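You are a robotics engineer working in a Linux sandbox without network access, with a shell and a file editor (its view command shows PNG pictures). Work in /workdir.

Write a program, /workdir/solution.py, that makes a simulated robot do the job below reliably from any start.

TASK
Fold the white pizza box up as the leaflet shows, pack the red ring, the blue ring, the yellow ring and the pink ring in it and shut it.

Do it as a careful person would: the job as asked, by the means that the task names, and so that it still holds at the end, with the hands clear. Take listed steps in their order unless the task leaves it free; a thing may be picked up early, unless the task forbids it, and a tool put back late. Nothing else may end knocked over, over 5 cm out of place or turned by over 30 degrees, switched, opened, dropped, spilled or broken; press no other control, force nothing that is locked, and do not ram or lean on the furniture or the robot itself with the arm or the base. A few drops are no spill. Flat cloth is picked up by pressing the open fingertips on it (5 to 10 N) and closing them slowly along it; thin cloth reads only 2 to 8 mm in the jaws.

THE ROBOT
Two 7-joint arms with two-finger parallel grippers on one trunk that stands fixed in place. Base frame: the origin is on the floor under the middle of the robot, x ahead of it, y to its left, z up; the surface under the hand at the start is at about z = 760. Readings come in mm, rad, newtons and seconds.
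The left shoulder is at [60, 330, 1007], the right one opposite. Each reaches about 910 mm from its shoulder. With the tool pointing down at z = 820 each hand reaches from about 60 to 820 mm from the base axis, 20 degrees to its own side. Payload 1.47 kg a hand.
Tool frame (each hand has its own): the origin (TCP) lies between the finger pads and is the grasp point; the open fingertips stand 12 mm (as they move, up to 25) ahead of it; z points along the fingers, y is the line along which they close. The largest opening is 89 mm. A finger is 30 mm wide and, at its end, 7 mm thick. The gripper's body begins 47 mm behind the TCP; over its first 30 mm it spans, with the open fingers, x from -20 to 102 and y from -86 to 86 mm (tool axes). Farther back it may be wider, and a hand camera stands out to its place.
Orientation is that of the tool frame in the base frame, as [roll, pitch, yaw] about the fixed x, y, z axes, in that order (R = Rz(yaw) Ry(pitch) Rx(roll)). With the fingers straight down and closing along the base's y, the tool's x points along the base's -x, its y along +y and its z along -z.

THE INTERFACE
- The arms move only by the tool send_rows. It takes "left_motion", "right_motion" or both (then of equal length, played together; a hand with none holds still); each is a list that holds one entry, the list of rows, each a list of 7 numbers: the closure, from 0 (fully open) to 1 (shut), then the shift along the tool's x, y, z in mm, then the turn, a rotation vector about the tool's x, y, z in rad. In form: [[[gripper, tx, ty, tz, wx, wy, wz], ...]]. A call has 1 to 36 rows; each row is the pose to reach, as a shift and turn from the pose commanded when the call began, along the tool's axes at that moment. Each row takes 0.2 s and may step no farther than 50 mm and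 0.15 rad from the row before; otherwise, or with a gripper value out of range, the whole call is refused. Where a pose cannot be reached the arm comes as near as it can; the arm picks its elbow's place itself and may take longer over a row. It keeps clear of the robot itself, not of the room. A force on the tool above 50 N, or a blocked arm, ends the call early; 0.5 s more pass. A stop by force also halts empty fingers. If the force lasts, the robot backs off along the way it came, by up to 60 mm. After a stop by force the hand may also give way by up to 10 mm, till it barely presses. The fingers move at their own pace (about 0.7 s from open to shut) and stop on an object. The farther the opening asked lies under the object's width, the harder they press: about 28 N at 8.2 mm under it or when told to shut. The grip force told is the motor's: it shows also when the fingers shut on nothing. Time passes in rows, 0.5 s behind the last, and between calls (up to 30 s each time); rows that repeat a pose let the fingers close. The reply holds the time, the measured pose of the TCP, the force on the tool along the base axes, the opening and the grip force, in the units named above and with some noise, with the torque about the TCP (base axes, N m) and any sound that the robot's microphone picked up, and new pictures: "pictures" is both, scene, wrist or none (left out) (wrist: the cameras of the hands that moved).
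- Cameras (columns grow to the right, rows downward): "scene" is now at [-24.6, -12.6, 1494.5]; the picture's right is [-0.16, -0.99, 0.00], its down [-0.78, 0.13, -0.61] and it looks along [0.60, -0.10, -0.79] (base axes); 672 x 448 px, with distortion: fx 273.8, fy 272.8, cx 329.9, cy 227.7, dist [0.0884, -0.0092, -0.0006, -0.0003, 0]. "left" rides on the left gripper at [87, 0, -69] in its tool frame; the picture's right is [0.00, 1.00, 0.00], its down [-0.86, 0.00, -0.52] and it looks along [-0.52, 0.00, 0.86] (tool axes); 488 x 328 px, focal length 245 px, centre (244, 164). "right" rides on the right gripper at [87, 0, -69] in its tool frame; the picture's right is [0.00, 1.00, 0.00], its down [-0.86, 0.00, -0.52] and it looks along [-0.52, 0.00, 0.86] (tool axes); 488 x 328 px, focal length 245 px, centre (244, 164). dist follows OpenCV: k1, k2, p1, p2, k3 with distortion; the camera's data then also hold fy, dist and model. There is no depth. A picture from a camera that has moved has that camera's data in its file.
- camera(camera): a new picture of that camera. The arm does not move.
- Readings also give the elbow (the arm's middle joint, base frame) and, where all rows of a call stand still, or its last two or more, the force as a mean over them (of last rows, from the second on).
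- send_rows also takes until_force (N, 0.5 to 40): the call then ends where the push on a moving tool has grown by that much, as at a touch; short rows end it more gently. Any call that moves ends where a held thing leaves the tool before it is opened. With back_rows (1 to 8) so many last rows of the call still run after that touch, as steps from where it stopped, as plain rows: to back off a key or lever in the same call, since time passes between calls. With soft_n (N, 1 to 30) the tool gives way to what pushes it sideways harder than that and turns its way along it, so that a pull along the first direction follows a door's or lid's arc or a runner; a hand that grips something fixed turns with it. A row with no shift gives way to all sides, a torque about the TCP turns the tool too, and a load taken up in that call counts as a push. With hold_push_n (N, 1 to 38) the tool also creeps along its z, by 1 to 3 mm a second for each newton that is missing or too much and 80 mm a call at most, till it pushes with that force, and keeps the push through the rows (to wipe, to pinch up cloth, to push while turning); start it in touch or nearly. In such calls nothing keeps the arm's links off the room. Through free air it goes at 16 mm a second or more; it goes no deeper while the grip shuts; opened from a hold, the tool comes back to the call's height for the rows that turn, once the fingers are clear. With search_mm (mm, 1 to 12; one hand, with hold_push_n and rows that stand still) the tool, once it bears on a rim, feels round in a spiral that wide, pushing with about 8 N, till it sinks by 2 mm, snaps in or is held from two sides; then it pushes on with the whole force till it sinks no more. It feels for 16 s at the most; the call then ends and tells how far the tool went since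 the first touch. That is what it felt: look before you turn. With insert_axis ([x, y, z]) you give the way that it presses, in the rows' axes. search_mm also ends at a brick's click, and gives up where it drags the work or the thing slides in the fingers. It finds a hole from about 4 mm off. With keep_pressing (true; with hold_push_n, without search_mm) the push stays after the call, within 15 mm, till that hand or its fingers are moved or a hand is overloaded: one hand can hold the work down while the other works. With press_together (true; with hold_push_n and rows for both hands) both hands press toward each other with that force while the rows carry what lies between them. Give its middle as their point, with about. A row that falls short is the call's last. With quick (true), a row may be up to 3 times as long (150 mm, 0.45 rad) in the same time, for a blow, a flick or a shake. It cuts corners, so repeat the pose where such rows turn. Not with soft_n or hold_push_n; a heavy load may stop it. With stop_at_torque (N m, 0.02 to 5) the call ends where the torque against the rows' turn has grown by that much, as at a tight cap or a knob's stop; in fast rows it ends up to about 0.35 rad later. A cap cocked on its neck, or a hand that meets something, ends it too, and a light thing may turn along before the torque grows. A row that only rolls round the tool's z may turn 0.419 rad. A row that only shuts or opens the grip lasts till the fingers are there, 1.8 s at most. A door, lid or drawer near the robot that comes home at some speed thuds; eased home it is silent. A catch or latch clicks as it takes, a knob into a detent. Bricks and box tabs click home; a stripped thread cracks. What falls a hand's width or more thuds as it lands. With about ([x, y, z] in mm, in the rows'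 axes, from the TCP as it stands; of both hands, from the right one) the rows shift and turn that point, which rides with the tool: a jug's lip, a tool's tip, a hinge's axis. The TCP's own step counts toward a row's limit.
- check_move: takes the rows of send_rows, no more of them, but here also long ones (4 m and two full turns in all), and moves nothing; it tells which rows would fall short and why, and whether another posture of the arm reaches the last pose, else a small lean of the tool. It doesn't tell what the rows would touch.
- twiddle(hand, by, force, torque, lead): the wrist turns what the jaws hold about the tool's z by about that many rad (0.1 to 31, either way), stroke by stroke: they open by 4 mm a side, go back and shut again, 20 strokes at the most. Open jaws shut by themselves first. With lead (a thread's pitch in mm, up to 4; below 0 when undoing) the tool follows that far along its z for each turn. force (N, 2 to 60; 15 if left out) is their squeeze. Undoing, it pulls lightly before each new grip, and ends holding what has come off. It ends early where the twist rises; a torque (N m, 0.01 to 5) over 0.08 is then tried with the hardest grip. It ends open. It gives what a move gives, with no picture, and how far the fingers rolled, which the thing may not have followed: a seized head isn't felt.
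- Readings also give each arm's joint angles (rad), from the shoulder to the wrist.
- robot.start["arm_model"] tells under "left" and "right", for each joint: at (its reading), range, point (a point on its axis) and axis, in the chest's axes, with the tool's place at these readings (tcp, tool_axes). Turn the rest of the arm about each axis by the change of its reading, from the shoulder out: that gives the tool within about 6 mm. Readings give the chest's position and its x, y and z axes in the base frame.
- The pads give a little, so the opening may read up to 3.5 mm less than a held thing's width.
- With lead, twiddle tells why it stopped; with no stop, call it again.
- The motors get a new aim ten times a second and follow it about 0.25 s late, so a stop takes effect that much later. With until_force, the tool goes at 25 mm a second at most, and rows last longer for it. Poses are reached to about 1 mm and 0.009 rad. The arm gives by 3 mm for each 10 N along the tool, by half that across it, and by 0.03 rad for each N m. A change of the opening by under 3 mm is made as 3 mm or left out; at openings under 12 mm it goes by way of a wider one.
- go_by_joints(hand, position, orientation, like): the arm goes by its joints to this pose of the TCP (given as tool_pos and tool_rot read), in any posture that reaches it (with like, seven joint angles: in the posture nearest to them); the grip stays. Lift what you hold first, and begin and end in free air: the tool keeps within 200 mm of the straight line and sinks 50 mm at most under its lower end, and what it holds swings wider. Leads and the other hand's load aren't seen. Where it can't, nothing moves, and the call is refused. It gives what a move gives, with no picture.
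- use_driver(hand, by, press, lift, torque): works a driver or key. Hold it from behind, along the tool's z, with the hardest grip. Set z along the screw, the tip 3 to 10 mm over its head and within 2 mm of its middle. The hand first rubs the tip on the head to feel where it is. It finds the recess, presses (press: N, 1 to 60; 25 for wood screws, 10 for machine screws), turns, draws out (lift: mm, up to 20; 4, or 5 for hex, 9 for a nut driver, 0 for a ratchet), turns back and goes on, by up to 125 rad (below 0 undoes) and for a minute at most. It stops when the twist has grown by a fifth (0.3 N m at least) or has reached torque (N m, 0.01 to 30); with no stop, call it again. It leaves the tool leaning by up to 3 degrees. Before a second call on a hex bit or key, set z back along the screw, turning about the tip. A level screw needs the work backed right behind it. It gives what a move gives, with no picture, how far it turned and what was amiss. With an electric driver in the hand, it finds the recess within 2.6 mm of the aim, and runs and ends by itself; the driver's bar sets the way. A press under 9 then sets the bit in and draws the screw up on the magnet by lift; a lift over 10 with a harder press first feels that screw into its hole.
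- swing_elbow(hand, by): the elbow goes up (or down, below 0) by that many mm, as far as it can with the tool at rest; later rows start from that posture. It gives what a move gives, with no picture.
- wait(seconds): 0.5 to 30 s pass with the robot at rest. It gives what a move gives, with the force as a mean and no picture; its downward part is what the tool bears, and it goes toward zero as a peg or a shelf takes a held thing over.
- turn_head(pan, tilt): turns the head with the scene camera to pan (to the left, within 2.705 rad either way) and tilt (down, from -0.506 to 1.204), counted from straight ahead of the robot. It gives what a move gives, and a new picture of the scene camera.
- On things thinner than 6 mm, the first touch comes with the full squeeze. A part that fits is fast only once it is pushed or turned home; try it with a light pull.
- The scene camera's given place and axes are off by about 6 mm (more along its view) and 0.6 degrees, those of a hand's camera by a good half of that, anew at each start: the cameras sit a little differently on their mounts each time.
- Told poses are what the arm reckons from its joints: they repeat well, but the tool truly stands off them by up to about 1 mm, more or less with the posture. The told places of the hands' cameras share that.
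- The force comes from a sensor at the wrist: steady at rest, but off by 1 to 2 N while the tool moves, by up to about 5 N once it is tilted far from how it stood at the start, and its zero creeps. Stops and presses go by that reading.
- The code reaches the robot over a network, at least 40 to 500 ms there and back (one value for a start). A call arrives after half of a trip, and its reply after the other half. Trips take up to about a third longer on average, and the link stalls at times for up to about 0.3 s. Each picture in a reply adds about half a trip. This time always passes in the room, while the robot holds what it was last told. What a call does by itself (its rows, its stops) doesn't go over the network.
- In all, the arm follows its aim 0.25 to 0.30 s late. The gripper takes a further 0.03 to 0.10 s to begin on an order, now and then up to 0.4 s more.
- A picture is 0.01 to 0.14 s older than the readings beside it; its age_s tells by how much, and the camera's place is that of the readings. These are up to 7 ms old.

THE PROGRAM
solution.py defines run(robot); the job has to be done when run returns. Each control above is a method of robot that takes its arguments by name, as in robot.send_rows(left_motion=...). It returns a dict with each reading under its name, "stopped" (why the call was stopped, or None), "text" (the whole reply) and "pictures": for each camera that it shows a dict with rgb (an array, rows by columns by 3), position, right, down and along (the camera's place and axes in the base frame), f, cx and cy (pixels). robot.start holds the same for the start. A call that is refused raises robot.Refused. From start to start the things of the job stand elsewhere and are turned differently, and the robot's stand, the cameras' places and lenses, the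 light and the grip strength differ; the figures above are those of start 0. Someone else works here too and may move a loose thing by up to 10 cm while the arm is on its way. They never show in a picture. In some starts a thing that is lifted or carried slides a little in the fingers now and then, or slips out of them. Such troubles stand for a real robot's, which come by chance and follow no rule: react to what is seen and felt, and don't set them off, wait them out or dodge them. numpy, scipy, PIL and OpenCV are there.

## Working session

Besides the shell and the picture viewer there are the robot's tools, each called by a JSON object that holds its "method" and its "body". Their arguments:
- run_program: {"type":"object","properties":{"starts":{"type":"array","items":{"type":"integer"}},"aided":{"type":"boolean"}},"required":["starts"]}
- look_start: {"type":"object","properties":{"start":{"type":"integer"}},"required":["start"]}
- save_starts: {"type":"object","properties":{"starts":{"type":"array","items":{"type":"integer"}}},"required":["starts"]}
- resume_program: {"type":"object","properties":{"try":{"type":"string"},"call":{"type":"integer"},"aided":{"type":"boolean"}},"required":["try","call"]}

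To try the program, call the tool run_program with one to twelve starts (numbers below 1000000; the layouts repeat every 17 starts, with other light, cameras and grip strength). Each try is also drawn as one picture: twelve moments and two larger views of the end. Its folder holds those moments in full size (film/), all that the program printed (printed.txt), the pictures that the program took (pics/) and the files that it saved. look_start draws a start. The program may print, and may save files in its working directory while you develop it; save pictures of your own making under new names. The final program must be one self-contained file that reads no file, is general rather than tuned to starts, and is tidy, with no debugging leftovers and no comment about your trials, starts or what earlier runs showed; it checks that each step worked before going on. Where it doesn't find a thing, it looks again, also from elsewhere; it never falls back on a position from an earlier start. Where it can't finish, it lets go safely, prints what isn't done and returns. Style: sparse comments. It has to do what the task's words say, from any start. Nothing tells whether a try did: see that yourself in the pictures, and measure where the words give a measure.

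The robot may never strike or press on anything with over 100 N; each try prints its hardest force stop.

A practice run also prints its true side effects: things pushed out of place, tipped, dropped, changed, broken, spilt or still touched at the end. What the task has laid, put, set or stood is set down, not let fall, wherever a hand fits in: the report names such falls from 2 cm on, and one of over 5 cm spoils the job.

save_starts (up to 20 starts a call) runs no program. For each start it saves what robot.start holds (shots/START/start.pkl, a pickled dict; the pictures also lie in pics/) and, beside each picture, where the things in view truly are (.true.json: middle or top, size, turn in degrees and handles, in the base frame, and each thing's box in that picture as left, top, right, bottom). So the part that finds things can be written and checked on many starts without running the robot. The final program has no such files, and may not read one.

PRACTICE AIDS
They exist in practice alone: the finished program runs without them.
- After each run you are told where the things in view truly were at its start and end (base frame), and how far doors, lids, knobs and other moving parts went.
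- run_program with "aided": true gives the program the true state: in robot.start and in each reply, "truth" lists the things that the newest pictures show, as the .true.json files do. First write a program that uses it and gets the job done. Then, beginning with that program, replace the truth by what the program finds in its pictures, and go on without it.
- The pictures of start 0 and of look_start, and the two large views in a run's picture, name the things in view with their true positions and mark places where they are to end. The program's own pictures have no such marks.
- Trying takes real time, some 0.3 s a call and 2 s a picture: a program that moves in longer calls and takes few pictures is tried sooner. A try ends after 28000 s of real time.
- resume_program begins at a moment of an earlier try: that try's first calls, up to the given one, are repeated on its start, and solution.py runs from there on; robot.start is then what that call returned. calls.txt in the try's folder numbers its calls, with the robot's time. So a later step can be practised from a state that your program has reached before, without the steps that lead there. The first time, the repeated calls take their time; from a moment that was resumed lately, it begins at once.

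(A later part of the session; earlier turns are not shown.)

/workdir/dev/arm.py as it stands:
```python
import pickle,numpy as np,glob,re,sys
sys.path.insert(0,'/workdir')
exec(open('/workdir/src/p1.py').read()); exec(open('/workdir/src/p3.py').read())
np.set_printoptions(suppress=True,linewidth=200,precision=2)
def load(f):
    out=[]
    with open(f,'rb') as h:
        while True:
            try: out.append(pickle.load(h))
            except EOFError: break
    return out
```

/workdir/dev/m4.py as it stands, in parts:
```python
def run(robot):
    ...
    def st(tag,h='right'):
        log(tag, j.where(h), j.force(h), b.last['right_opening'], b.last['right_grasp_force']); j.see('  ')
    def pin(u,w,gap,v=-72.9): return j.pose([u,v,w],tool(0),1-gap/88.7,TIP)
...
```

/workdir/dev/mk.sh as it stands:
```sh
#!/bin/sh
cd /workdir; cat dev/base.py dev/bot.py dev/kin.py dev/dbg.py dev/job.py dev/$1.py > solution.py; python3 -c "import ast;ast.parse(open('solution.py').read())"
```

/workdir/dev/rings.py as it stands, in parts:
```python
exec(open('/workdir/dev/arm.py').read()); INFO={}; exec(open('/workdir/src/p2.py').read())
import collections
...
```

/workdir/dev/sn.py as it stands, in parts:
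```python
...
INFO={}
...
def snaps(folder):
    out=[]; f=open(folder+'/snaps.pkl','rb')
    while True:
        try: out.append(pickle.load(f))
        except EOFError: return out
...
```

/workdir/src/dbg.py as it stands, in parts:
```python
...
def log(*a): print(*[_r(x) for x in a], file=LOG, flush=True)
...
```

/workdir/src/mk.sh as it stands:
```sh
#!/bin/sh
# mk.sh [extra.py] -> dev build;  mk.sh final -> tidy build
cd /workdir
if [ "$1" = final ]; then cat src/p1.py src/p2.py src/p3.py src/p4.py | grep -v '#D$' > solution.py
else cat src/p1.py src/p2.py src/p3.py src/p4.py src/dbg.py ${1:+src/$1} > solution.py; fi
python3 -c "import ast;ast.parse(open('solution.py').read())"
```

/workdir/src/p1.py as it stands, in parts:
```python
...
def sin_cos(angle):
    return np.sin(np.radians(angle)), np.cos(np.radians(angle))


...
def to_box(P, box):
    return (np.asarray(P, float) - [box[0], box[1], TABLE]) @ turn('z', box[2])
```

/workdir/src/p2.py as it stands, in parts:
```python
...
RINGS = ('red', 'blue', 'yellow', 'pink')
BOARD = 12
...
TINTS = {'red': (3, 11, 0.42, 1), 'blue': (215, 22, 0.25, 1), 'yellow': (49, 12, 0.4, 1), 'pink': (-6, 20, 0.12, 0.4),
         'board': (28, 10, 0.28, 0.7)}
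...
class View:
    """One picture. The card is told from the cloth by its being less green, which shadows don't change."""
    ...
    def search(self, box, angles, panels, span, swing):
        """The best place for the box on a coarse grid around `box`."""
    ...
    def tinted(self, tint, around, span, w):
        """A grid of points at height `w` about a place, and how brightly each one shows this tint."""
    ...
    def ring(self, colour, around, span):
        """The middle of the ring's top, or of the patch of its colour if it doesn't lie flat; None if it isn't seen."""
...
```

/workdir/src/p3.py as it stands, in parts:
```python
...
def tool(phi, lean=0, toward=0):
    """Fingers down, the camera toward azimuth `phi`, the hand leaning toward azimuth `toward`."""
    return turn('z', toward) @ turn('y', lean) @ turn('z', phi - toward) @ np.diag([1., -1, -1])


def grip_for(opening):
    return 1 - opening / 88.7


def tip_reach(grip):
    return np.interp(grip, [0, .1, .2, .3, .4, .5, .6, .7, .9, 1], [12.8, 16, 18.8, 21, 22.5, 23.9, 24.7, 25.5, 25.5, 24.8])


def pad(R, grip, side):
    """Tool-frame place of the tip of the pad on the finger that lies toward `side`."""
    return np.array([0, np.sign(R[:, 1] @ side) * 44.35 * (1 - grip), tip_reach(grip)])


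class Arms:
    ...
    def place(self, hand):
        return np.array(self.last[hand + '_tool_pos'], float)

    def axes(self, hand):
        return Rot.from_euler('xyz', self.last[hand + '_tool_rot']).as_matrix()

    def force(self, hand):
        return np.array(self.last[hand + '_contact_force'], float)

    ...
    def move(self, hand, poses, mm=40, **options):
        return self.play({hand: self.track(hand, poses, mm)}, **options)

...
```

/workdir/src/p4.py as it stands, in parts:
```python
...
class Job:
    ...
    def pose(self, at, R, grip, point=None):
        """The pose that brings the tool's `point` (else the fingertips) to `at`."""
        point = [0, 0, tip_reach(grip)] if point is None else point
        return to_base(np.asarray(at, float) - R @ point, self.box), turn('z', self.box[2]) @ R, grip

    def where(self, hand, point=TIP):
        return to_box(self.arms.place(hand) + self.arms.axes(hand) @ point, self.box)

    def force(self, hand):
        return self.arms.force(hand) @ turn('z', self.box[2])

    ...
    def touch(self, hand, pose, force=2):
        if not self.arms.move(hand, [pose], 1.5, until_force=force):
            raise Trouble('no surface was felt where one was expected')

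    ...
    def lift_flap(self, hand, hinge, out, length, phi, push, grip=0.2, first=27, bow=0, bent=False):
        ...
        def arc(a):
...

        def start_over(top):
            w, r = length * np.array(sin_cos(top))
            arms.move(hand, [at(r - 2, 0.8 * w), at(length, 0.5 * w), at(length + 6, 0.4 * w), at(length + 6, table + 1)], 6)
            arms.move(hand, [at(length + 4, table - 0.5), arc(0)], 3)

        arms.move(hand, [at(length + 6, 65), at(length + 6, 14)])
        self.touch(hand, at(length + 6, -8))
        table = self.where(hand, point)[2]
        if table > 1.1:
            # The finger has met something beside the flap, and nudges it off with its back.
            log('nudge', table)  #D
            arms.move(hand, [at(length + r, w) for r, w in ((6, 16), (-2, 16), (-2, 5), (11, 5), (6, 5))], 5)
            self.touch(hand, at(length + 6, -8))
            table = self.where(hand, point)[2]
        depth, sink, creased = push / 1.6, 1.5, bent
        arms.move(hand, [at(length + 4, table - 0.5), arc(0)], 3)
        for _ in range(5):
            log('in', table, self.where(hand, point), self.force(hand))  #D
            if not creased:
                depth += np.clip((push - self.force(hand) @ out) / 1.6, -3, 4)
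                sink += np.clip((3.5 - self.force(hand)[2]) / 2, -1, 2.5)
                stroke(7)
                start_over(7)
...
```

```bash
cd /workdir; python3 dev/sum.py runs/048_start102 runs/048_start104 runs/048_start107 runs/048_start109 runs/048_start110 2>&1 | cut -c1-900; sed -n '/== lock/,$p' runs/048_start104/log.txt | cut -c1-150
```

```text
048_start102 
  find blank 0s#0: cal True [141,102,193,203] [141,102,193,203] 
  fold side 17s#8: u8 u10 u12 nw=87 u9 u9 u9 fw=86 
  fold ears 120s#48: nw=85 fw=84 fbe=89 nbe=90 nw=86 fw=83 ffe=88 nfe=84 
  lock front 195s#76: u7 u6 u7 R11N r22@14 r15@16 r9@14 r9@11 r9@8 r9@5 <note 103 ['heard: click,click']> r10@14 
  fold wings 280s#109: u8 u10 u11 nw=90 u10 u9 u9 fw=94 u9 u10 u11 t=53 
  raise lid 410s#162: raised2.8 bw=38 
  pack rings 454s#181: g-45/1.0/0.0 <in box {}> g0/0.6/0.0 <in box {}> g-75/0.7/0.0 <in box {}> g30/0.9/0.0 <in box {}> g-30/0.5/0.0 <in box {}> g30/0.5/0.0 <in box {}> g15/0.4/0.0 <in box {}> g15/0.7/0.0 <in box {}> g-15/0.4/0.0 <in box {}> g-60/16.5/40.0 g-30/16.6/40.4 g0/16.3/40.0 g75/16.8/41.2 <in box {'red': [28.4,31.8,17.0],'blue': [-30.1,31.4,17.0],'yellow': [30.4,-25.4,17.0],'pin> 
  shut lid 811s#401: lever53.1 167:6N 173:3N 185:4N shutTrue
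048_start104 
  find blank 0s#0: cal True [164,104,190,216] [164,104,190,216] 
  fold side 15s#8: u8 u10 u12 nw=88 u9 u10 u10 fw=85 
  fold ears 102s#44: nw=87 fw=84 fbe=89 nbe=87 nw=87 fw=84 ffe=86 nfe=83 
  lock front 170s#72: <nudge 2.0> HIGH2.2 u0 u0 HIGH2.2 u0 u0 HIGH2.2 u0 u0 HIGH2.2 u0 u0 HIGH2.2 u0 u0 <GAVE UP a flap would not lift>
048_start107 
  find blank 0s#0: cal True [168,105,184,216] [168,105,184,216] 
  fold side 18s#8: u9 u10 u12 nw=87 u10 u9 u10 fw=86 
  fold ears 115s#44: nw=85 fw=84 fbe=89 nbe=90 nw=86 fw=84 ffe=88 nfe=89 
  lock front 193s#72: u8 u6 u5 R11N r22@14 r16@16 r9@14 r9@10 r9@7 r9@4 <note 98 ['heard: click,click']> r9@14 
  fold wings 281s#105: u8 u10 u11 nw=90 u10 u10 u10 fw=94 u10 u11 u12 t=53 
  raise lid 415s#158: raised3.1 bw=38 
  pack rings 461s#177: g0/16.3/39.9 g0/16.3/39.9 g0/16.4/39.9 g0/16.4/39.9 <note 227 ['row 7 (right hand): the held thing left the tool; the commanded pose> <TROUBLE row 7 (right hand): the held thing left the tool; > <in box {'red': [28.0,29.0,17.0],'blue': [-29.1,29.5,17.0],'yellow': [29.0,-26.5,17.0]}> g-90/17.1/41.3 <in box {'red': [28.0,29.0,17.0],'blue': [-29.0,29.5,17.0],'yellow': [29.0,-26.5,17.0],'pin> 
  shut lid 609s#251: lever56.7 167:5N 173:4N 185:4N shutTrue
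048_start109 
  find blank 0s#0: cal True [154,102,187,178] [154,102,187,178] 
  fold side 18s#8: u9 u10 u11 nw=86 u9 u0 u9 u8 u9 fw=84 
  fold ears 124s#50: nw=86 fw=83 fbe=91 nbe=88 nw=86 fw=82 ffe=88 nfe=88 
  lock front 194s#78: u8 u6 u7 R12N r23@14 r20@16 r18@16 r10@15 r10@12 <note 102 ['heard: click,click']> r10@8 
  fold wings 272s#108: u8 u0 u9 u10 u12 nw=90 u10 u10 u10 fw=93 u9 u10 u11 t=50 
  raise lid 410s#167: raised3.2 bw=37 
  pack rings 453s#186: g0/16.2/41.2 g0/16.4/0.0 <in box {'red': [29.2,28.5,17.0]}> g0/16.5/41.2 g0/16.3/41.2 g0/16.4/41.2 <in box {'red': [29.2,28.5,17.0],'blue': [-31.7,30.3,17.0],'yellow': [29.8,-27.5,17.0],'pin> 
  shut lid 588s#265: lever57.4 167:5N 173:5N 185:6N shutTrue
048_start110 
  find blank 0s#0: cal True [146,101,190,207] [146,101,190,207] 
  fold side 18s#8: u9 u11 u11 nw=86 u8 u9 u10 fw=86 
  fold ears 115s#48: nw=84 fw=83 fbe=88 nbe=91 nw=87 fw=84 ffe=87 nfe=86 
  lock front 190s#76: u7 u6 u7 R11N r22@12 r10@13 r9@10 r9@8 <note 100 ['heard: click,click']> r9@5 
  fold wings 263s#106: u8 u10 u11 nw=90 u9 u10 u10 fw=94 u10 u11 u12 t=52 
  raise lid 385s#159: raised2.9 bw=37 
  pack rings 426s#178: <ELBOW 185 453.1> <ELBOW 187 452.2> g0/16.1/40.3 <ELBOW 200 453.5> g0/16.5/40.3 <note 207 ['row 11 (right hand): the held thing left the tool; the commanded pos> <TROUBLE row 11 (right hand): the held thing left the tool;> <in box {'red': [28.0,30.6,17.0]}> g0/17.0/41.3 g0/16.4/40.3 g0/16.4/40.3 <in box {'red': [28.0,30.6,17.0],'blue': [-32.0,31.0,17.0],'yellow': [30.7,-26.5,17.0],'pin> 
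  shut lid 557s#255: lever57.1 167:3N 173:3N 185:2N shutTrue
== lock the front wall 170.5 72
nudge 2.0
in 2.2 [1.3, -173.6, 2.6] [-0.8, -2.1, 3.2]
up 7.5 1.6 [0.4, -168.2, 12.5] [-0.2, -0.1, 0.1]
up 7.5 1.6 [-0.8, -151.5, 52.8] [0.0, -0.1, -0.5]
in 2.2 [-0.2, -168.7, 2.8] [0.0, -0.5, 4.0]
up 11.5 1.4 [-0.6, -164.0, 12.0] [-0.2, 0.1, -0.2]
up 11.5 1.4 [-0.8, -148.7, 52.4] [-0.2, -0.1, -0.3]
in 2.2 [0.8, -167.0, 2.8] [-0.5, -2.7, 3.8]
up 14.1 1.2 [-0.9, -160.9, 12.2] [-0.2, -0.0, -0.4]
up 14.1 1.2 [-0.5, -145.5, 52.1] [-0.2, -0.1, 0.1]
in 2.2 [0.3, -163.2, 3.0] [-0.3, -1.8, 3.3]
up 17.4 1.4 [-1.0, -158.1, 12.4] [-0.2, 0.1, 0.0]
up 17.4 1.4 [-0.3, -143.6, 51.6] [-0.5, 0.3, 0.0]
in 2.2 [-0.0, -160.2, 2.7] [-0.8, -2.2, 3.4]
up 20.4 1.4 [-0.8, -154.7, 12.3] [-0.2, -0.3, -0.4]
up 20.4 1.4 [0.0, -140.1, 51.1] [0.2, -0.1, -0.1]
GAVE UP a flap would not lift
ASTRAY left [-10.3, 3.9, -21.4] [-0.7, 0.3, 0.2]
```

```bash
cd /workdir; cat > /tmp/a.py <<'E'
exec(open('/workdir/dev/arm.py').read())
for d,box,rng in (('048_start104',[495.5,101,-4],range(71,80)),('046_start36',None,range(71,78))):
    L=load(f'runs/{d}/arms.pkl')
    t=open(f'runs/{d}/log.txt').read(); t=t[:t.index('== lock')]
    box=np.array(eval(re.findall(r'at (\[.*?\])',t)[-1])); print(d,box)
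    for n,name,r in L:
        if n in rng:
            h='right'; R=Rot.from_euler('xyz',r[h+'_tool_rot']).as_matrix(); p=np.array(r[h+'_tool_pos']); g=grip_for(r['right_opening'])
            print(n,name,[to_box(p+R@[0,s*r['right_opening']/2,tip_reach(g)],box).round(1) for s in (-1,1)],np.array(r[h+'_contact_force']),np.array(r[h+'_moment']),r['right_opening'], 'L',to_box(np.array(r['left_tool_pos']),box).round(1),r['left_contact_force'])
E
python3 /tmp/a.py; grep -n "loc " runs/048_start104/log.txt | tail -4; sed -n '/== pack/,/== shut/p' runs/048_start102/log.txt | cut -c1-140 | grep -v "loc r\|in box" | head -42
```

```text
048_start104 [496.7 101.   -3.8]
71 send_rows [array([   0.3, -130.4,  110.4]), array([   0.3, -130.4,  110.4])] [ 0.   0.  -0.1] [ 0.   -0.02  0.01] 0.0 L [-1.3 40.1 24.5] [-0.9, -2.9, 32.7]
73 send_rows [array([   0.8, -112.2,   18.5]), array([   0.9, -183.3,   13.9])] [-0.2 -0.1  0. ] [ 0.01 -0.04  0.  ] 71.2 L [-1.6 40.5 24.4] [-0.5, -3.1, 32.2]
74 send_rows [array([  -0. , -111.7,    6.7]), array([   0. , -182.7,    2.1])] [-0.2  0.2 -0.1] [-0.03 -0.04  0.  ] 71.2 L [-1.6 40.5 24.4] [-0.6, -2.9, 32.2]
75 send_rows [array([   0.5, -112.8,    9.8]), array([   0.6, -183.9,    5.7])] [-0.2  0.   0. ] [ 0.   -0.04  0.02] 71.2 L [-1.6 40.5 24.4] [-0.7, -2.8, 32.4]
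76 send_rows [array([   0.3, -113.2,    6.4]), array([   0.3, -184.3,    2.3])] [ 0.1 -0.1  0.1] [0.   0.   0.01] 71.2 L [-1.6 40.6 24.4] [-0.7, -2.9, 32.3]
77 send_rows [array([   1.3, -102.5,    7.1]), array([   1.2, -173.9,    2.7])] [-0.9 -2.   3.2] [-0.14 -0.04  0.  ] 71.5 L [-1.6 40.6 24.4] [-0.7, -2.7, 32.4]
78 send_rows [array([  0.4, -97.2,  17.2]), array([   0.4, -168.3,   12.6])] [-0.2 -0.1  0.1] [ 0.01 -0.04 -0.01] 71.2 L [-1.6 40.6 24.4] [-0.7, -2.9, 32.6]
79 send_rows [array([  -0.8, -111.3,    7.4]), array([  -0.8, -182.4,    2.8])] [-0.3  0.1  0.1] [-0.02 -0.05  0.  ] 71.2 L [-1.6 40.6 24.4] [-0.7, -2.8, 32.4]
046_start36 [496.7 102.2  -4.1]
71 send_rows [array([   0.4, -131.2,  109.6]), array([   0.4, -131.2,  109.6])] [-0.6 -0.2  0.8] [ 0.03 -0.09  0.02] 0.0 L [-1.7 37.4 24.3] [0.1, -2.0, 32.5]
73 send_rows [array([   0.7, -112.9,   18.8]), array([   0.9, -183.5,   14.5])] [-0.3  0.4  0.2] [-0.04 -0.05  0.02] 70.7 L [-1.8 37.9 24.1] [-0.3, -1.9, 33.3]
74 send_rows [array([  -0.1, -113.4,    4.8]), array([   0.1, -183.9,    0.5])] [-0.5  0.2  0.5] [-0.03 -0.06  0.02] 70.7 L [-1.8 37.9 24.1] [0.4, -2.0, 32.5]
75 send_rows [array([   1.2, -105.8,    3.8]), array([   0.8, -178.8,    0.2])] [-3.  -8.1  5. ] [-0.35 -0.01  0.01] 73.1 L [-1.8 37.9 24.1] [0.5, -2.1, 32.3]
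76 send_rows [array([   1.3, -105.8,   14. ]), array([   0.8, -178.1,   10.2])] [-1.5 -7.7  0.9] [-0.13 -0.05  0.06] 72.4 L [-1.7 38.  24.1] [0.4, -1.8, 32.4]
77 send_rows [array([   0.8, -112.2,    5.8]), array([   0.7, -182.7,    1.4])] [-0.5  0.   0.5] [-0.01 -0.07  0.01] 70.7 L [-1.7 38.1 24.1] [0.5, -2.0, 32.4]
21:  loc l True 30 30 [1.5, 0.5, 0.4] err None at [496.1, 102.3, -3.7] 
24:  loc l True 46 46 [0.7, 0.5, 0.2] err None at [495.8, 102.5, -3.7] 
31:  loc r True 36 36 [0.6, 0.2, 0.2] err None at [496.4, 100.5, -3.8] 
32:  loc r True 52 52 [0.6, 0.2, 0.2] err None at [496.7, 101.0, -3.8] 
== pack the rings 454.4 181
red 110 [462.9, -285.6, 788.0] None
red 60 [484.4, -243.1, 788.0] None
red 110 [492.4, -224.6, 788.0] None
red 110 [492.9, -224.1, 788.0] None
red 60 [494.9, -226.6, 788.0] None
grip -45.0 1.0 [-39.8, -310.3, 29.6] 0.0 20.4
red 110 [493.2, -224.0, 788.0] None
red 60 [493.7, -226.5, 788.0] None
grip 0.0 0.6 [-40.9, -311.4, 29.4] 0.0 21.3
red 110 [492.9, -223.9, 788.0] None
red 60 [494.9, -226.4, 788.0] None
grip -75.0 0.7 [-39.3, -311.2, 29.4] 0.0 21.2
red 110 [493.0, -224.1, 788.0] None
red 60 [492.0, -223.6, 788.0] None
grip 30.0 0.9 [-41.7, -307.2, 29.3] 0.0 21.6
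red 110 [493.1, -224.0, 788.0] None
red 60 [493.6, -223.5, 788.0] None
grip -30.0 0.5 [-39.7, -308.7, 29.8] 0.0 21.3
red 110 [492.9, -224.0, 788.0] None
red 60 [493.4, -223.5, 788.0] None
grip 30.0 0.5 [-40.5, -308.2, 29.7] 0.0 21.7
red 110 [493.1, -224.2, 788.0] None
red 60 [493.6, -223.7, 788.0] None
grip 15.0 0.4 [-41.1, -308.1, 30.2] 0.0 21.7
red 110 [493.0, -224.2, 788.0] None
red 60 [493.5, -223.7, 788.0] None
grip 15.0 0.7 [-40.4, -308.0, 29.8] 0.0 21.5
red 110 [493.2, -224.3, 788.0] None
red 60 [493.7, -226.8, 788.0] None
grip -15.0 0.4 [-41.7, -311.1, 29.1] 0.0 21.5
red 110 [492.8, -224.2, 788.0] None
red 60 [494.8, -226.7, 788.0] None
grip -60.0 16.5 [-40.0, -310.2, 14.0] 40.0 27.6
set [29.7, 30.3, 4.4] [0.1, 0.9, 0.3] 40.0
blue 110 [538.8, -247.2, 788.0] None
blue 60 [539.3, -248.2, 788.0] None
grip -30.0 16.6 [4.1, -334.7, 13.4] 40.4 27.9
set [-29.0, 30.0, 4.1] [0.2, 0.7, 0.4] 40.4
yellow 110 [422.8, -210.2, 788.0] None
yellow 60 [423.3, -211.2, 788.0] None
grip 0.0 16.3 [-111.4, -291.4, 13.4] 40.0 28.0
```

```bash
cd /workdir; cat > /tmp/a.py <<'E'
exec(open('/workdir/dev/arm.py').read())
for d in sorted(glob.glob('runs/04[268]_start*')):
    t=open(d+'/log.txt').read()
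    ins=[]
    for m in re.finditer(r'^in (\S+) \[(.*?)\] \[(.*?)\]',t,re.M):
        if not ins or ins[-1]!=m[1]: ins.append(m[1])
    print(d[5:],' '.join(ins),'NUDGE' if 'nudge' in t else '',end=' | ')
    n0=int(re.search(r'== lock the front wall \S+ (\d+)',t)[1])
    L={n:r for n,_,r in load(d+'/arms.pkl')}
    print([ (round(L[n]['right_contact_force'][2],1)) for n in (n0+1,n0+2)])
E
python3 /tmp/a.py; ls runs/048_start104/pics | tail -8; ls runs/048_start102/pics | sed -n 38,50p | tr '\n' ' '
```

```text
042_start1 0.3 0.4 0.1 0.5 0.4 1.1  | [0.1, -0.2]
042_start19 0.3 0.5 0.0 0.3 0.9  | [0.0, 0.1]
042_start21 -0.0 -0.1 0.4 -0.4 -0.2 0.4  | [0.5, 0.4]
042_start22 -0.1 -0.6 0.2 -0.0 -0.4 0.1  | [-0.5, -0.3]
042_start24 0.2 0.4 0.6 0.2 0.8  | [-0.4, -0.1]
042_start26 -0.3 0.3 -0.4 -0.3 0.0  | [0.6, 0.1]
042_start28 0.0 0.2 -0.2 -0.0 0.3 0.7  | [0.2, 0.4]
042_start29 -0.1 0.1 0.2 -0.1 0.0 0.2  | [-0.1, 0.4]
042_start30 -0.3 -0.1 -0.3 -0.1 -0.0 0.2  | [-0.1, 0.1]
042_start31 0.1 0.0 0.4 0.2 0.5  | [0.5, 0.2]
042_start32 0.0 0.1 -0.3 0.2 -0.2 0.3  | [0.0, 0.3]
042_start33 -0.4 -0.5 1.0 -0.5 -0.3 -0.1  | [0.2, -0.3]
046_start34 -0.4 -0.6 -0.2 -0.4 0.1  | [0.3, 0.3]
046_start36 -0.4 -0.3 0.6 -0.2 -0.1 0.2  | [0.2, 0.5]
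046_start37 -0.0 -0.2 0.3 -0.0 -0.3 -0.1  | [0.2, 0.0]
046_start38 -0.2 0.3 0.2 -0.2 0.1 0.3  | [0.0, 0.0]
046_start39 0.1 0.4 -0.1 0.1 0.6  | [0.4, 0.3]
046_start40 -0.2 0.1 0.0 -0.2 0.3  | [0.1, 0.4]
046_start41 -0.4 -0.3 -0.4 -0.2  | [0.2, 0.4]
046_start42 -0.6 -1.0 -0.3  | [-0.2, -0.8]
046_start43 0.1 0.3 -0.0 0.1 0.2 0.7  | [0.3, -0.1]
046_start44 0.0 0.1 -0.3 -0.0 0.3 0.6  | [0.7, 0.5]
046_start46 -0.3 -0.7 -0.3 -0.2 -0.7 -0.1  | [-0.6, -0.4]
046_start47 -0.5 -0.2 -0.4 -0.2 0.3  | [0.0, 0.3]
048_start100 -0.0 -0.1 -0.4 -0.2 -0.1 0.4  | [-0.1, 0.2]
048_start101 0.2 0.3 0.4 0.1 0.2 0.7  | [0.6, 0.5]
048_start102 -0.5 -0.4 -0.1 -0.3 -0.4 -0.1  | [0.3, 0.1]
048_start103 0.0 0.3 0.2 0.5  | [0.5, 0.2]
048_start104 0.1 0.3 2.2 NUDGE | [0.0, -0.1]
048_start105 0.1 0.0 -0.2 0.2 -0.0 0.6  | [-0.2, 0.0]
048_start106 0.5 0.4 -0.4 0.3 0.4 0.8  | [0.0, 0.7]
048_start107 -0.5 -0.7 -0.3 -0.6 -0.8 0.0  | [0.2, 0.3]
048_start108 -0.1 0.2 -0.2 0.4 0.2 0.3  | [0.0, 0.2]
048_start109 -0.2 -0.9 0.2 -0.1 -0.5 -0.3  | [0.5, 0.1]
048_start110 -0.3 -0.6 0.3 -0.4 -0.2  | [0.4, 0.7]
048_start111 -0.6 -0.8 0.4 -0.1 -0.7 -0.6  | [0.3, 0.1]
058_left.json
058_left.png
072_left.json
072_left.png
081_right.json
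081_right.png
094_right.json
094_right.png
220_right.png 226_right.json 226_right.png 229_right.json 229_right.png 231_right.json 231_right.png 235_right.json 235_right.png 239_right.json 239_right.png 241_right.json 241_right.png 
```

```bash
cd /workdir; cat dev/sn.py | head -20; cat > /tmp/b.py <<'E'
exec(open('/workdir/dev/arm.py').read()); INFO={}; exec(open('/workdir/src/p2.py').read())
S=[s for s in load('runs/048_start102/snaps.pkl') if s['tag'] in('pick','find_ring')]
ims=[]
for s in S[:9]:
    v=View(s['cam'],s['pic'],s['blockers']); o=[]
    for c in RINGS:
        p=v.ring(c,np.array([493,-225,788.]),130); o.append((c[0],None if p is None else p.round().astype(int).tolist(),round(INFO['ring'],2)))
    print(s['call'],o)
    ims.append(np.asarray(s['pic']['rgb']))
cv2.imwrite('/tmp/m.png',np.vstack([np.hstack(ims[4:6]),np.hstack(ims[6:8])])[...,::-1])
E
python3 /tmp/b.py
```

```text
import pickle, numpy as np, cv2, glob
from PIL import Image
INFO={}
exec(open('/workdir/src/p1.py').read()); exec(open('/workdir/src/p2.py').read())
np.set_printoptions(suppress=True, linewidth=200, precision=1)
def snaps(folder):
    out=[]; f=open(folder+'/snaps.pkl','rb')
    while True:
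        try: out.append(pickle.load(f))
        except EOFError: return out
def mosaic(ims,cols=3,path='/workdir/dev/v.png',size=(488,328)):
    W=Image.new('RGB',(size[0]*cols,size[1]*((len(ims)+cols-1)//cols)))
    for i,x in enumerate(ims): W.paste(Image.fromarray(np.asarray(x,np.uint8)).resize(size),(size[0]*(i%cols),size[1]*(i//cols)))
    W.save(path)
PIV = {'front wall': (0, -76.4), 'back wall': (0, 76.6), 'near wall': (-76.5, 0), 'far wall': (76.5, 0)}
def true_box(T, box):
    pts = [(PIV[k], T[k]['pivot'][:2]) for k in PIV if k in T] + ([((0, 0), T['box']['centre'][:2])] if 'box' in T else [])
    ax = [np.degrees(np.arctan(T[k]['axis'][1] / T[k]['axis'][0])) for k in ('front wall', 'back wall', 'lid', 'ridge', 'inner wall', 'tuck') if k in T]
    if not pts or not ax: return None
    return least_squares(lambda q: np.concatenate([*[to_base([*a, 0], q)[:2] - b for a, b in pts], [(q[2] - ax[0]) * 2]]), box).x
186 [('r', [464, -284, 788], np.float64(0.66)), ('b', [537, -246, 788], np.float64(0.7)), ('y', None, np.float64(0.0)), ('p', [500, -170, 788], np.float64(0.82))]
189 [('r', [462, -286, 788], np.float64(1.05)), ('b', [536, -247, 788], np.float64(1.19)), ('y', [423, -212, 788], np.float64(1.26)), ('p', [496, -172, 788], np.float64(1.49))]
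191 [('r', [484, -244, 788], np.float64(1.19)), ('b', [534, -246, 777], np.float64(1.05)), ('y', [424, -212, 788], np.float64(0.66)), ('p', [498, -174, 788], np.float64(1.56))]
195 [('r', [492, -224, 788], np.float64(1.05)), ('b', [537, -247, 788], np.float64(1.06)), ('y', [423, -211, 788], np.float64(1.15)), ('p', [498, -172, 788], np.float64(1.37))]
199 [('r', [494, -224, 788], np.float64(0.94)), ('b', [537, -247, 788], np.float64(0.95)), ('y', [423, -211, 788], np.float64(1.05)), ('p', [498, -172, 788], np.float64(1.29))]
201 [('r', [495, -226, 788], np.float64(0.78)), ('b', [538, -248, 788], np.float64(0.85)), ('y', [426, -214, 788], np.float64(0.5)), ('p', [495, -164, 777], np.float64(1.03))]
213 [('r', [494, -223, 788], np.float64(0.61)), ('b', [537, -246, 788], np.float64(0.69)), ('y', None, np.float64(0.0)), ('p', [498, -170, 788], np.float64(0.84))]
216 [('r', [494, -224, 788], np.float64(0.92)), ('b', [537, -247, 788], np.float64(0.95)), ('y', [423, -211, 788], np.float64(1.03)), ('p', [498, -172, 788], np.float64(1.27))]
218 [('r', [495, -226, 788], np.float64(0.8)), ('b', [538, -248, 788], np.float64(0.82)), ('y', [426, -214, 788], np.float64(0.53)), ('p', [498, -163, 777], np.float64(1.09))]
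```

View /tmp/m.png

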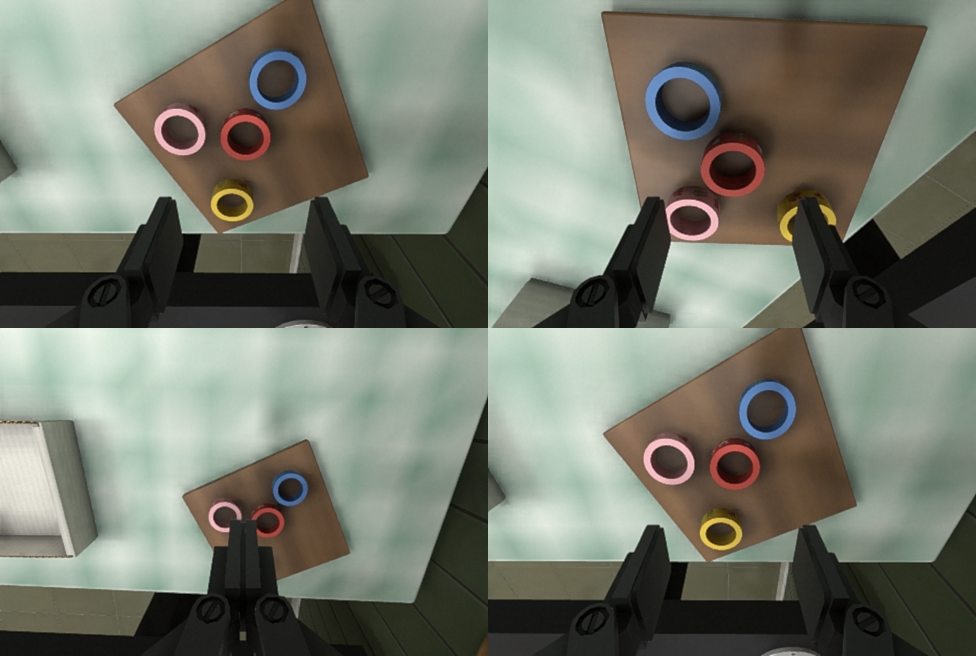

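```bash
cd /workdir
cat > src/x4.py <<'E'

def resume(job, todo):
    a = job.arms
    job.box = np.array([496.7, 101.0, -3.8]); out = np.array([0, -1., 0])
    R = tool(0, 3.5, -90); point = pad(R, 0.2, out)
    def at(r, w, u=0): return job.pose([u, -177.5 - r, w], R, 0.2, point)
    for r, u in ((6, 0), (2.5, 0), (4, 0), (8, 0), (11, 0), (6, -12), (6, -30)):
        a.move('right', [at(r, 14, u)] * 2)
        job.touch('right', at(r, -8, u))
        log(r, u, 'touch', job.where('right', point))
        for w in (0, -2):
            a.move('right', [at(r, w, u)] * 4, 1.5)
            F = a.force('right'); M = np.array(a.last['right_moment'])
            log('    ', w, job.where('right', point), F, (M * 1000).round())
        a.move('right', [at(r, 14, u)])
    return []
E
src/mk.sh x4.py; cat dev/rings.py
```

```text
exec(open('/workdir/dev/arm.py').read()); INFO={}; exec(open('/workdir/src/p2.py').read())
import collections
S=collections.defaultdict(list)
for d in sys.argv[1:]:
    for s in load(d+'/snaps.pkl'):
        if s['cam']!='right' or s['tag'] not in('pick','find_ring','look_into_box'): continue
        v=None
        for c in RINGS:
            t=s['T'].get(c+' ring')
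            if not t: continue
            t=np.array(t['centre'])
            if s['tag']!='find_ring' and np.linalg.norm((t-s['pic']['position']+[87,0,0])[:2])>110: continue
            v=v or View('right',s['pic'],s['blockers'])
            p=v.ring(c,t,60)
            S[s['tag'],t[2]>776].append((INFO['board'],99 if p is None else np.linalg.norm((p-t)[:2]),0 if p is None else abs(p[2]-t[2]-8)>6,d[5:],s['call'],c))
for k,x in S.items():
    b=np.array([y[:3] for y in x],float); print(k,len(x),'board',np.percentile(b[:,0],[0,5,50,95,100]),'err',np.percentile(b[:,1],[50,95,100]),'wrong',b[:,2].sum(),[y[3:]+(round(y[0],2),round(y[1])) for y in x if y[2] or y[1]>8][:6])
```

{"method": "resume_program", "body": {"try": "048_start104", "call": 73}}

```text
start 104: the program ran to its end; ended at 237 s after 41 calls; force stops 0; side effects: none; picture: runs/049_start104/film.png
truly, at the start (base frame, mm): white pizza box middle [496.0, 101.0, 761.0], turned -4.0 degrees; red ring middle [596.0, -243.0, 780.0], turned 81.0 degrees; white pizza box inside top [496.0, 103.0, 763.0], turned -4.0 degrees; blue ring middle [610.0, -159.0, 780.0], turned 81.0 degrees; yellow ring middle [512.0, -229.0, 780.0], turned 81.0 degrees; pink ring middle [526.0, -145.0, 780.0], turned 81.0 degrees; white pizza box left side middle [395.0, 108.0, 761.0], turned to 0.0 degrees (shut 90.0, open 0.0); white pizza box left back ear middle [402.0, 208.0, 761.0], turned to 0.0 degrees (shut 90.0, open 0.0); white pizza box back wall middle [502.0, 202.0, 761.0], turned to -0.0 degrees (shut 90.0, open 0.0); napkin ring board middle [561.0, -194.0, 766.0], turned 81.0 degrees; white pizza box left lid wing middle [419.0, 306.0, 761.0], turned to 0.0 degrees (shut 90.0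, open 0.0); white pizza box left front ear middle [389.0, 5.0, 761.0], turned to -0.0 degrees (shut 90.0, open 0.0); white pizza box front wall middle [489.0, 0.0, 761.0], turned to -0.0 degrees (shut 90.0, open 0.0); white pizza box lid middle [509.0, 297.0, 761.0], turned to -0.0 degrees (shut 90.0, open 0.0); white pizza box right side middle [596.0, 94.0, 761.0], turned to 0.0 degrees (shut 90.0, open 0.0); white pizza box right back ear middle [602.0, 194.0, 761.0], turned to 0.0 degrees (shut 90.0, open 0.0)
truly, at the end (base frame, mm): white pizza box middle [491.0, 106.0, 761.0], turned -4.0 degrees; red ring middle [597.0, -243.0, 780.0], turned 81.0 degrees; white pizza box inside top [491.0, 107.0, 763.0], turned -4.0 degrees; blue ring middle [610.0, -159.0, 780.0], turned 81.0 degrees; yellow ring middle [513.0, -229.0, 780.0], turned 81.0 degrees; pink ring middle [526.0, -146.0, 780.0], turned 81.0 degrees; white pizza box left back ear middle [445.0, 185.0, 787.0], turned to 85.1 degrees (shut 90.0, open 0.0); white pizza box right back ear middle [549.0, 177.0, 789.0], turned to 85.8 degrees (shut 90.0, open 0.0); white pizza box back wall middle [498.0, 206.0, 762.0], turned to 0.0 degrees (shut 90.0, open 0.0); white pizza box inner wall middle [481.0, -49.0, 762.0], turned to 0.0 degrees (shut 90.0, open 0.0); white pizza box left side middle [413.0, 111.0, 786.0], turned to 85.5 degrees (shut 90.0, open 0.0); white pizza box wall top middle [482.0, -22.0, 762.0], turned to 0.0 degrees (shut 90.0, open 0.0); white pizza box left front ear middle [437.0, 34.0, 788.0], turned to 85.4 degrees (shut 90.0, open 0.0); white pizza box right side middle [571.0, 100.0, 785.0], turned to 82.3 degrees (shut 90.0, open 0.0); white pizza box front wall middle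 [484.0, 5.0, 762.0], turned to 0.1 degrees (shut 90.0, open 0.0); white pizza box lid middle [504.0, 302.0, 762.0], turned to -0.0 degrees (shut 90.0, open 0.0)
truly, parts that move: white pizza box left side turns from 90 (shut) to 0 (open) degrees: 0 at the start, 0 to 146.1 on the way, 85.5 at the end; white pizza box left back ear turns from 90 (shut) to 0 (open) degrees: 0 at the start, -27.8 to 147.7 on the way, 85.1 at the end; white pizza box back wall turns from 90 (shut) to 0 (open) degrees: -0 at the start, -0 to 0.2 on the way, 0 at the end; white pizza box left lid wing turns from 90 (shut) to 0 (open) degrees: 0 at the start, 0 to 0 on the way, 0 at the end; white pizza box left front ear turns from 90 (shut) to 0 (open) degrees: -0 at the start, -27.8 to 149.1 on the way, 85.4 at the end; white pizza box front wall turns from 90 (shut) to 0 (open) degrees: -0 at the start, -0 to 0.1 on the way, 0.1 at the end; white pizza box lid turns from 90 (shut) to 0 (open) degrees: -0 at the start, -0.1 to -0 on the way, -0 at the end; white pizza box right side turns from 90 (shut) to 0 (open) degrees: 0 at the start, 0 to 141.7 on the way, 82.3 at the end
```

```bash
cd /workdir; cut -c1-120 runs/049_start104/log.txt
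```

```text
6 0 touch [-0.1, -183.7, 1.9]
     0 [0.3, -183.2, 1.7] [-1.2, -1.1, 3.1] [-100.0, -20.0, -70.0]
     -2 [0.3, -183.0, 1.4] [-2.0, -1.5, 6.1] [-230.0, 20.0, -120.0]
2.5 0 touch [-0.5, -179.7, 0.2]
     0 [0.4, -180.0, -0.1] [-0.4, 0.0, 0.8] [-10.0, -20.0, -10.0]
     -2 [0.7, -179.9, -0.2] [-2.1, -0.1, 3.5] [-140.0, -10.0, -60.0]
4 0 touch [0.0, -181.1, 0.2]
     0 [0.8, -181.7, 0.1] [1.1, 0.9, 1.6] [-80.0, 0.0, 50.0]
     -2 [0.8, -181.4, -0.2] [-0.6, -0.3, 6.1] [-230.0, 40.0, 20.0]
8 0 touch [0.2, -186.1, 2.8]
     0 [0.3, -184.8, 1.5] [-0.9, -0.5, 3.0] [-140.0, -20.0, -30.0]
     -2 [0.3, -184.6, 1.4] [-2.5, -1.1, 6.2] [-300.0, -60.0, -110.0]
11 0 touch [-0.6, -188.0, 2.0]
     0 [-0.4, -187.9, 1.9] [-2.7, 0.7, 3.1] [-120.0, -20.0, -120.0]
     -2 [-0.2, -187.4, 1.6] [-4.0, 0.3, 6.3] [-300.0, -60.0, -190.0]
6 -12 touch [-11.9, -183.5, 0.4]
     0 [-11.4, -183.1, 0.3] [-0.7, 0.7, 1.5] [-40.0, -10.0, -20.0]
     -2 [-11.4, -183.6, 0.0] [-0.4, -0.1, 3.1] [-100.0, 50.0, -10.0]
6 -30 touch [-29.1, -183.3, 0.4]
     0 [-29.5, -183.3, 0.4] [0.5, 0.2, 1.7] [-10.0, -70.0, 50.0]
     -2 [-29.7, -184.0, -0.4] [-0.5, -0.9, 5.5] [-180.0, -20.0, -10.0]
ASTRAY left [-7.8, 2.1, -18.8] [-0.8, -0.2, 0.4]
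```

```bash
cd /workdir
python3 - <<'E'
s=open('src/p4.py').read()
old=s[s.index("        def start_over(top):"):s.index("        depth, sink, creased = push")]
new='''        def start_over(top):
            w, r = length * np.array(sin_cos(top))
            arms.move(hand, [at(r - 2, 0.8 * w), at(length, 0.5 * w), at(length + gap, 0.4 * w), at(length + gap, table + 1)], 6)
            arms.move(hand, [at(length + gap - 2, table - 0.5), arc(0)], 3)

        # If the finger's back comes down on something beside the flap, it lands closer, or else nudges that off.
        arms.move(hand, [at(length + 6, 65), at(length + 6, 14)])
        for gap, detour in ((6, []), (3, [(3, 14)]), (6, [(-2, 16), (-2, 5), (20, 5), (6, 5)])):
            if detour:
                log('nudge', gap, table)  #D
                arms.move(hand, [at(length + r, w) for r, w in detour], 5)
            self.touch(hand, at(length + gap, -8))
            table = self.where(hand, point)[2]
            if table < 1.3:
                break
        table = min(table, 1)
'''
s=s.replace(old,new).replace("        arms.move(hand, [at(length + 4, table - 0.5), arc(0)], 3)\n        for _ in range(5)","        arms.move(hand, [at(length + gap - 2, table - 0.5), arc(0)], 3)\n        for _ in range(5)")
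open('src/p4.py','w').write(s)
E
cat > /tmp/c.py <<'E'
exec(open('/workdir/dev/arm.py').read()); INFO={}; exec(open('/workdir/src/p2.py').read())
TINTS['bare']=(0,181,-1,0.2)
r=np.hypot(*np.mgrid[-27:28,-27:28])*1.5
def feats(v,t):
    mid=np.array([*t[:2],0]); b=v.tinted('board',mid,41,BOARD)[1]>0.1; c=v.tinted('bare',mid,41,BOARD)[1]>0.4
    m=(r>=24)&(r<36)
    return b[m].mean(), b[m].sum()/max(1,(b|c)[m].sum())
out=[]
for d in sorted(glob.glob('runs/04[2345]_start*'))+['runs/048_start102']:
    for s in load(d+'/snaps.pkl'):
        if s['cam']!='right' or s['tag'] not in('pick','find_ring','look_into_box'): continue
        v=View('right',s['pic'],s['blockers'])
        for c in RINGS:
            t=s['T'].get(c+' ring',{}).get('centre')
            if '048' in d: t={'blue':[537,-248,780],'yellow':[423,-212,780],'pink':[498,-173,780]}.get(c) if s['call']<330 and s['tag']=='pick' else None
            if t is None: continue
            t=np.array(t,float)
            if np.linalg.norm((t-s['pic']['position'])[:2])>230: continue
            P,tone=v.tinted(c,t,50,28); k=lambda a,b:((r>=a)&(r<b))/np.sum((r>=a)&(r<b))
            sc=cv2.filter2D(tone.astype(float),-1,k(15,19.5)-k(0,8)/2-k(23,28)/2,borderType=cv2.BORDER_CONSTANT)
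            if sc.max()<0.3: continue
            out.append((t[2]>776,*feats(v,P[np.unravel_index(sc.argmax(),sc.shape)]),d[5:],s['call'],c))
for on in (True,False):
    a=np.array([o[1:3] for o in out if o[0]==on]); print(on,len(a),np.percentile(a,[0,1,5,50,95,99,100],axis=0).T)
print(sorted([(round(o[2],2),round(o[1],2))+o[3:] for o in out if o[0]])[:6]); print(sorted([(round(o[2],2),round(o[1],2))+o[3:] for o in out if not o[0]])[-6:])
E
python3 /tmp/c.py 2>&1 | sed 's/np.float64//g'
```

```text
True 431 [[0.   0.02 0.35 0.76 0.92 0.98 1.  ]
 [0.   0.03 0.89 1.   1.   1.   1.  ]]
False 213 [[0.   0.   0.   0.   0.01 0.01 0.04]
 [0.   0.   0.   0.   0.01 0.03 0.05]]
[((0.0), (0.0), '045_start29', 76, 'pink'), ((0.0), (0.0), '045_start29', 79, 'pink'), ((0.01), (0.0), '045_start29', 81, 'pink'), ((0.02), (0.01), '045_start29', 50, 'yellow'), ((0.03), (0.02), '045_start29', 52, 'yellow'), ((0.03), (0.03), '045_start29', 47, 'yellow')]
[((0.01), (0.01), '045_start29', 50, 'red'), ((0.02), (0.02), '045_start29', 79, 'red'), ((0.03), (0.01), '045_start29', 52, 'red'), ((0.03), (0.01), '045_start29', 79, 'blue'), ((0.04), (0.03), '042_start19', 225, 'red'), ((0.05), (0.04), '045_start29', 81, 'red')]
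```

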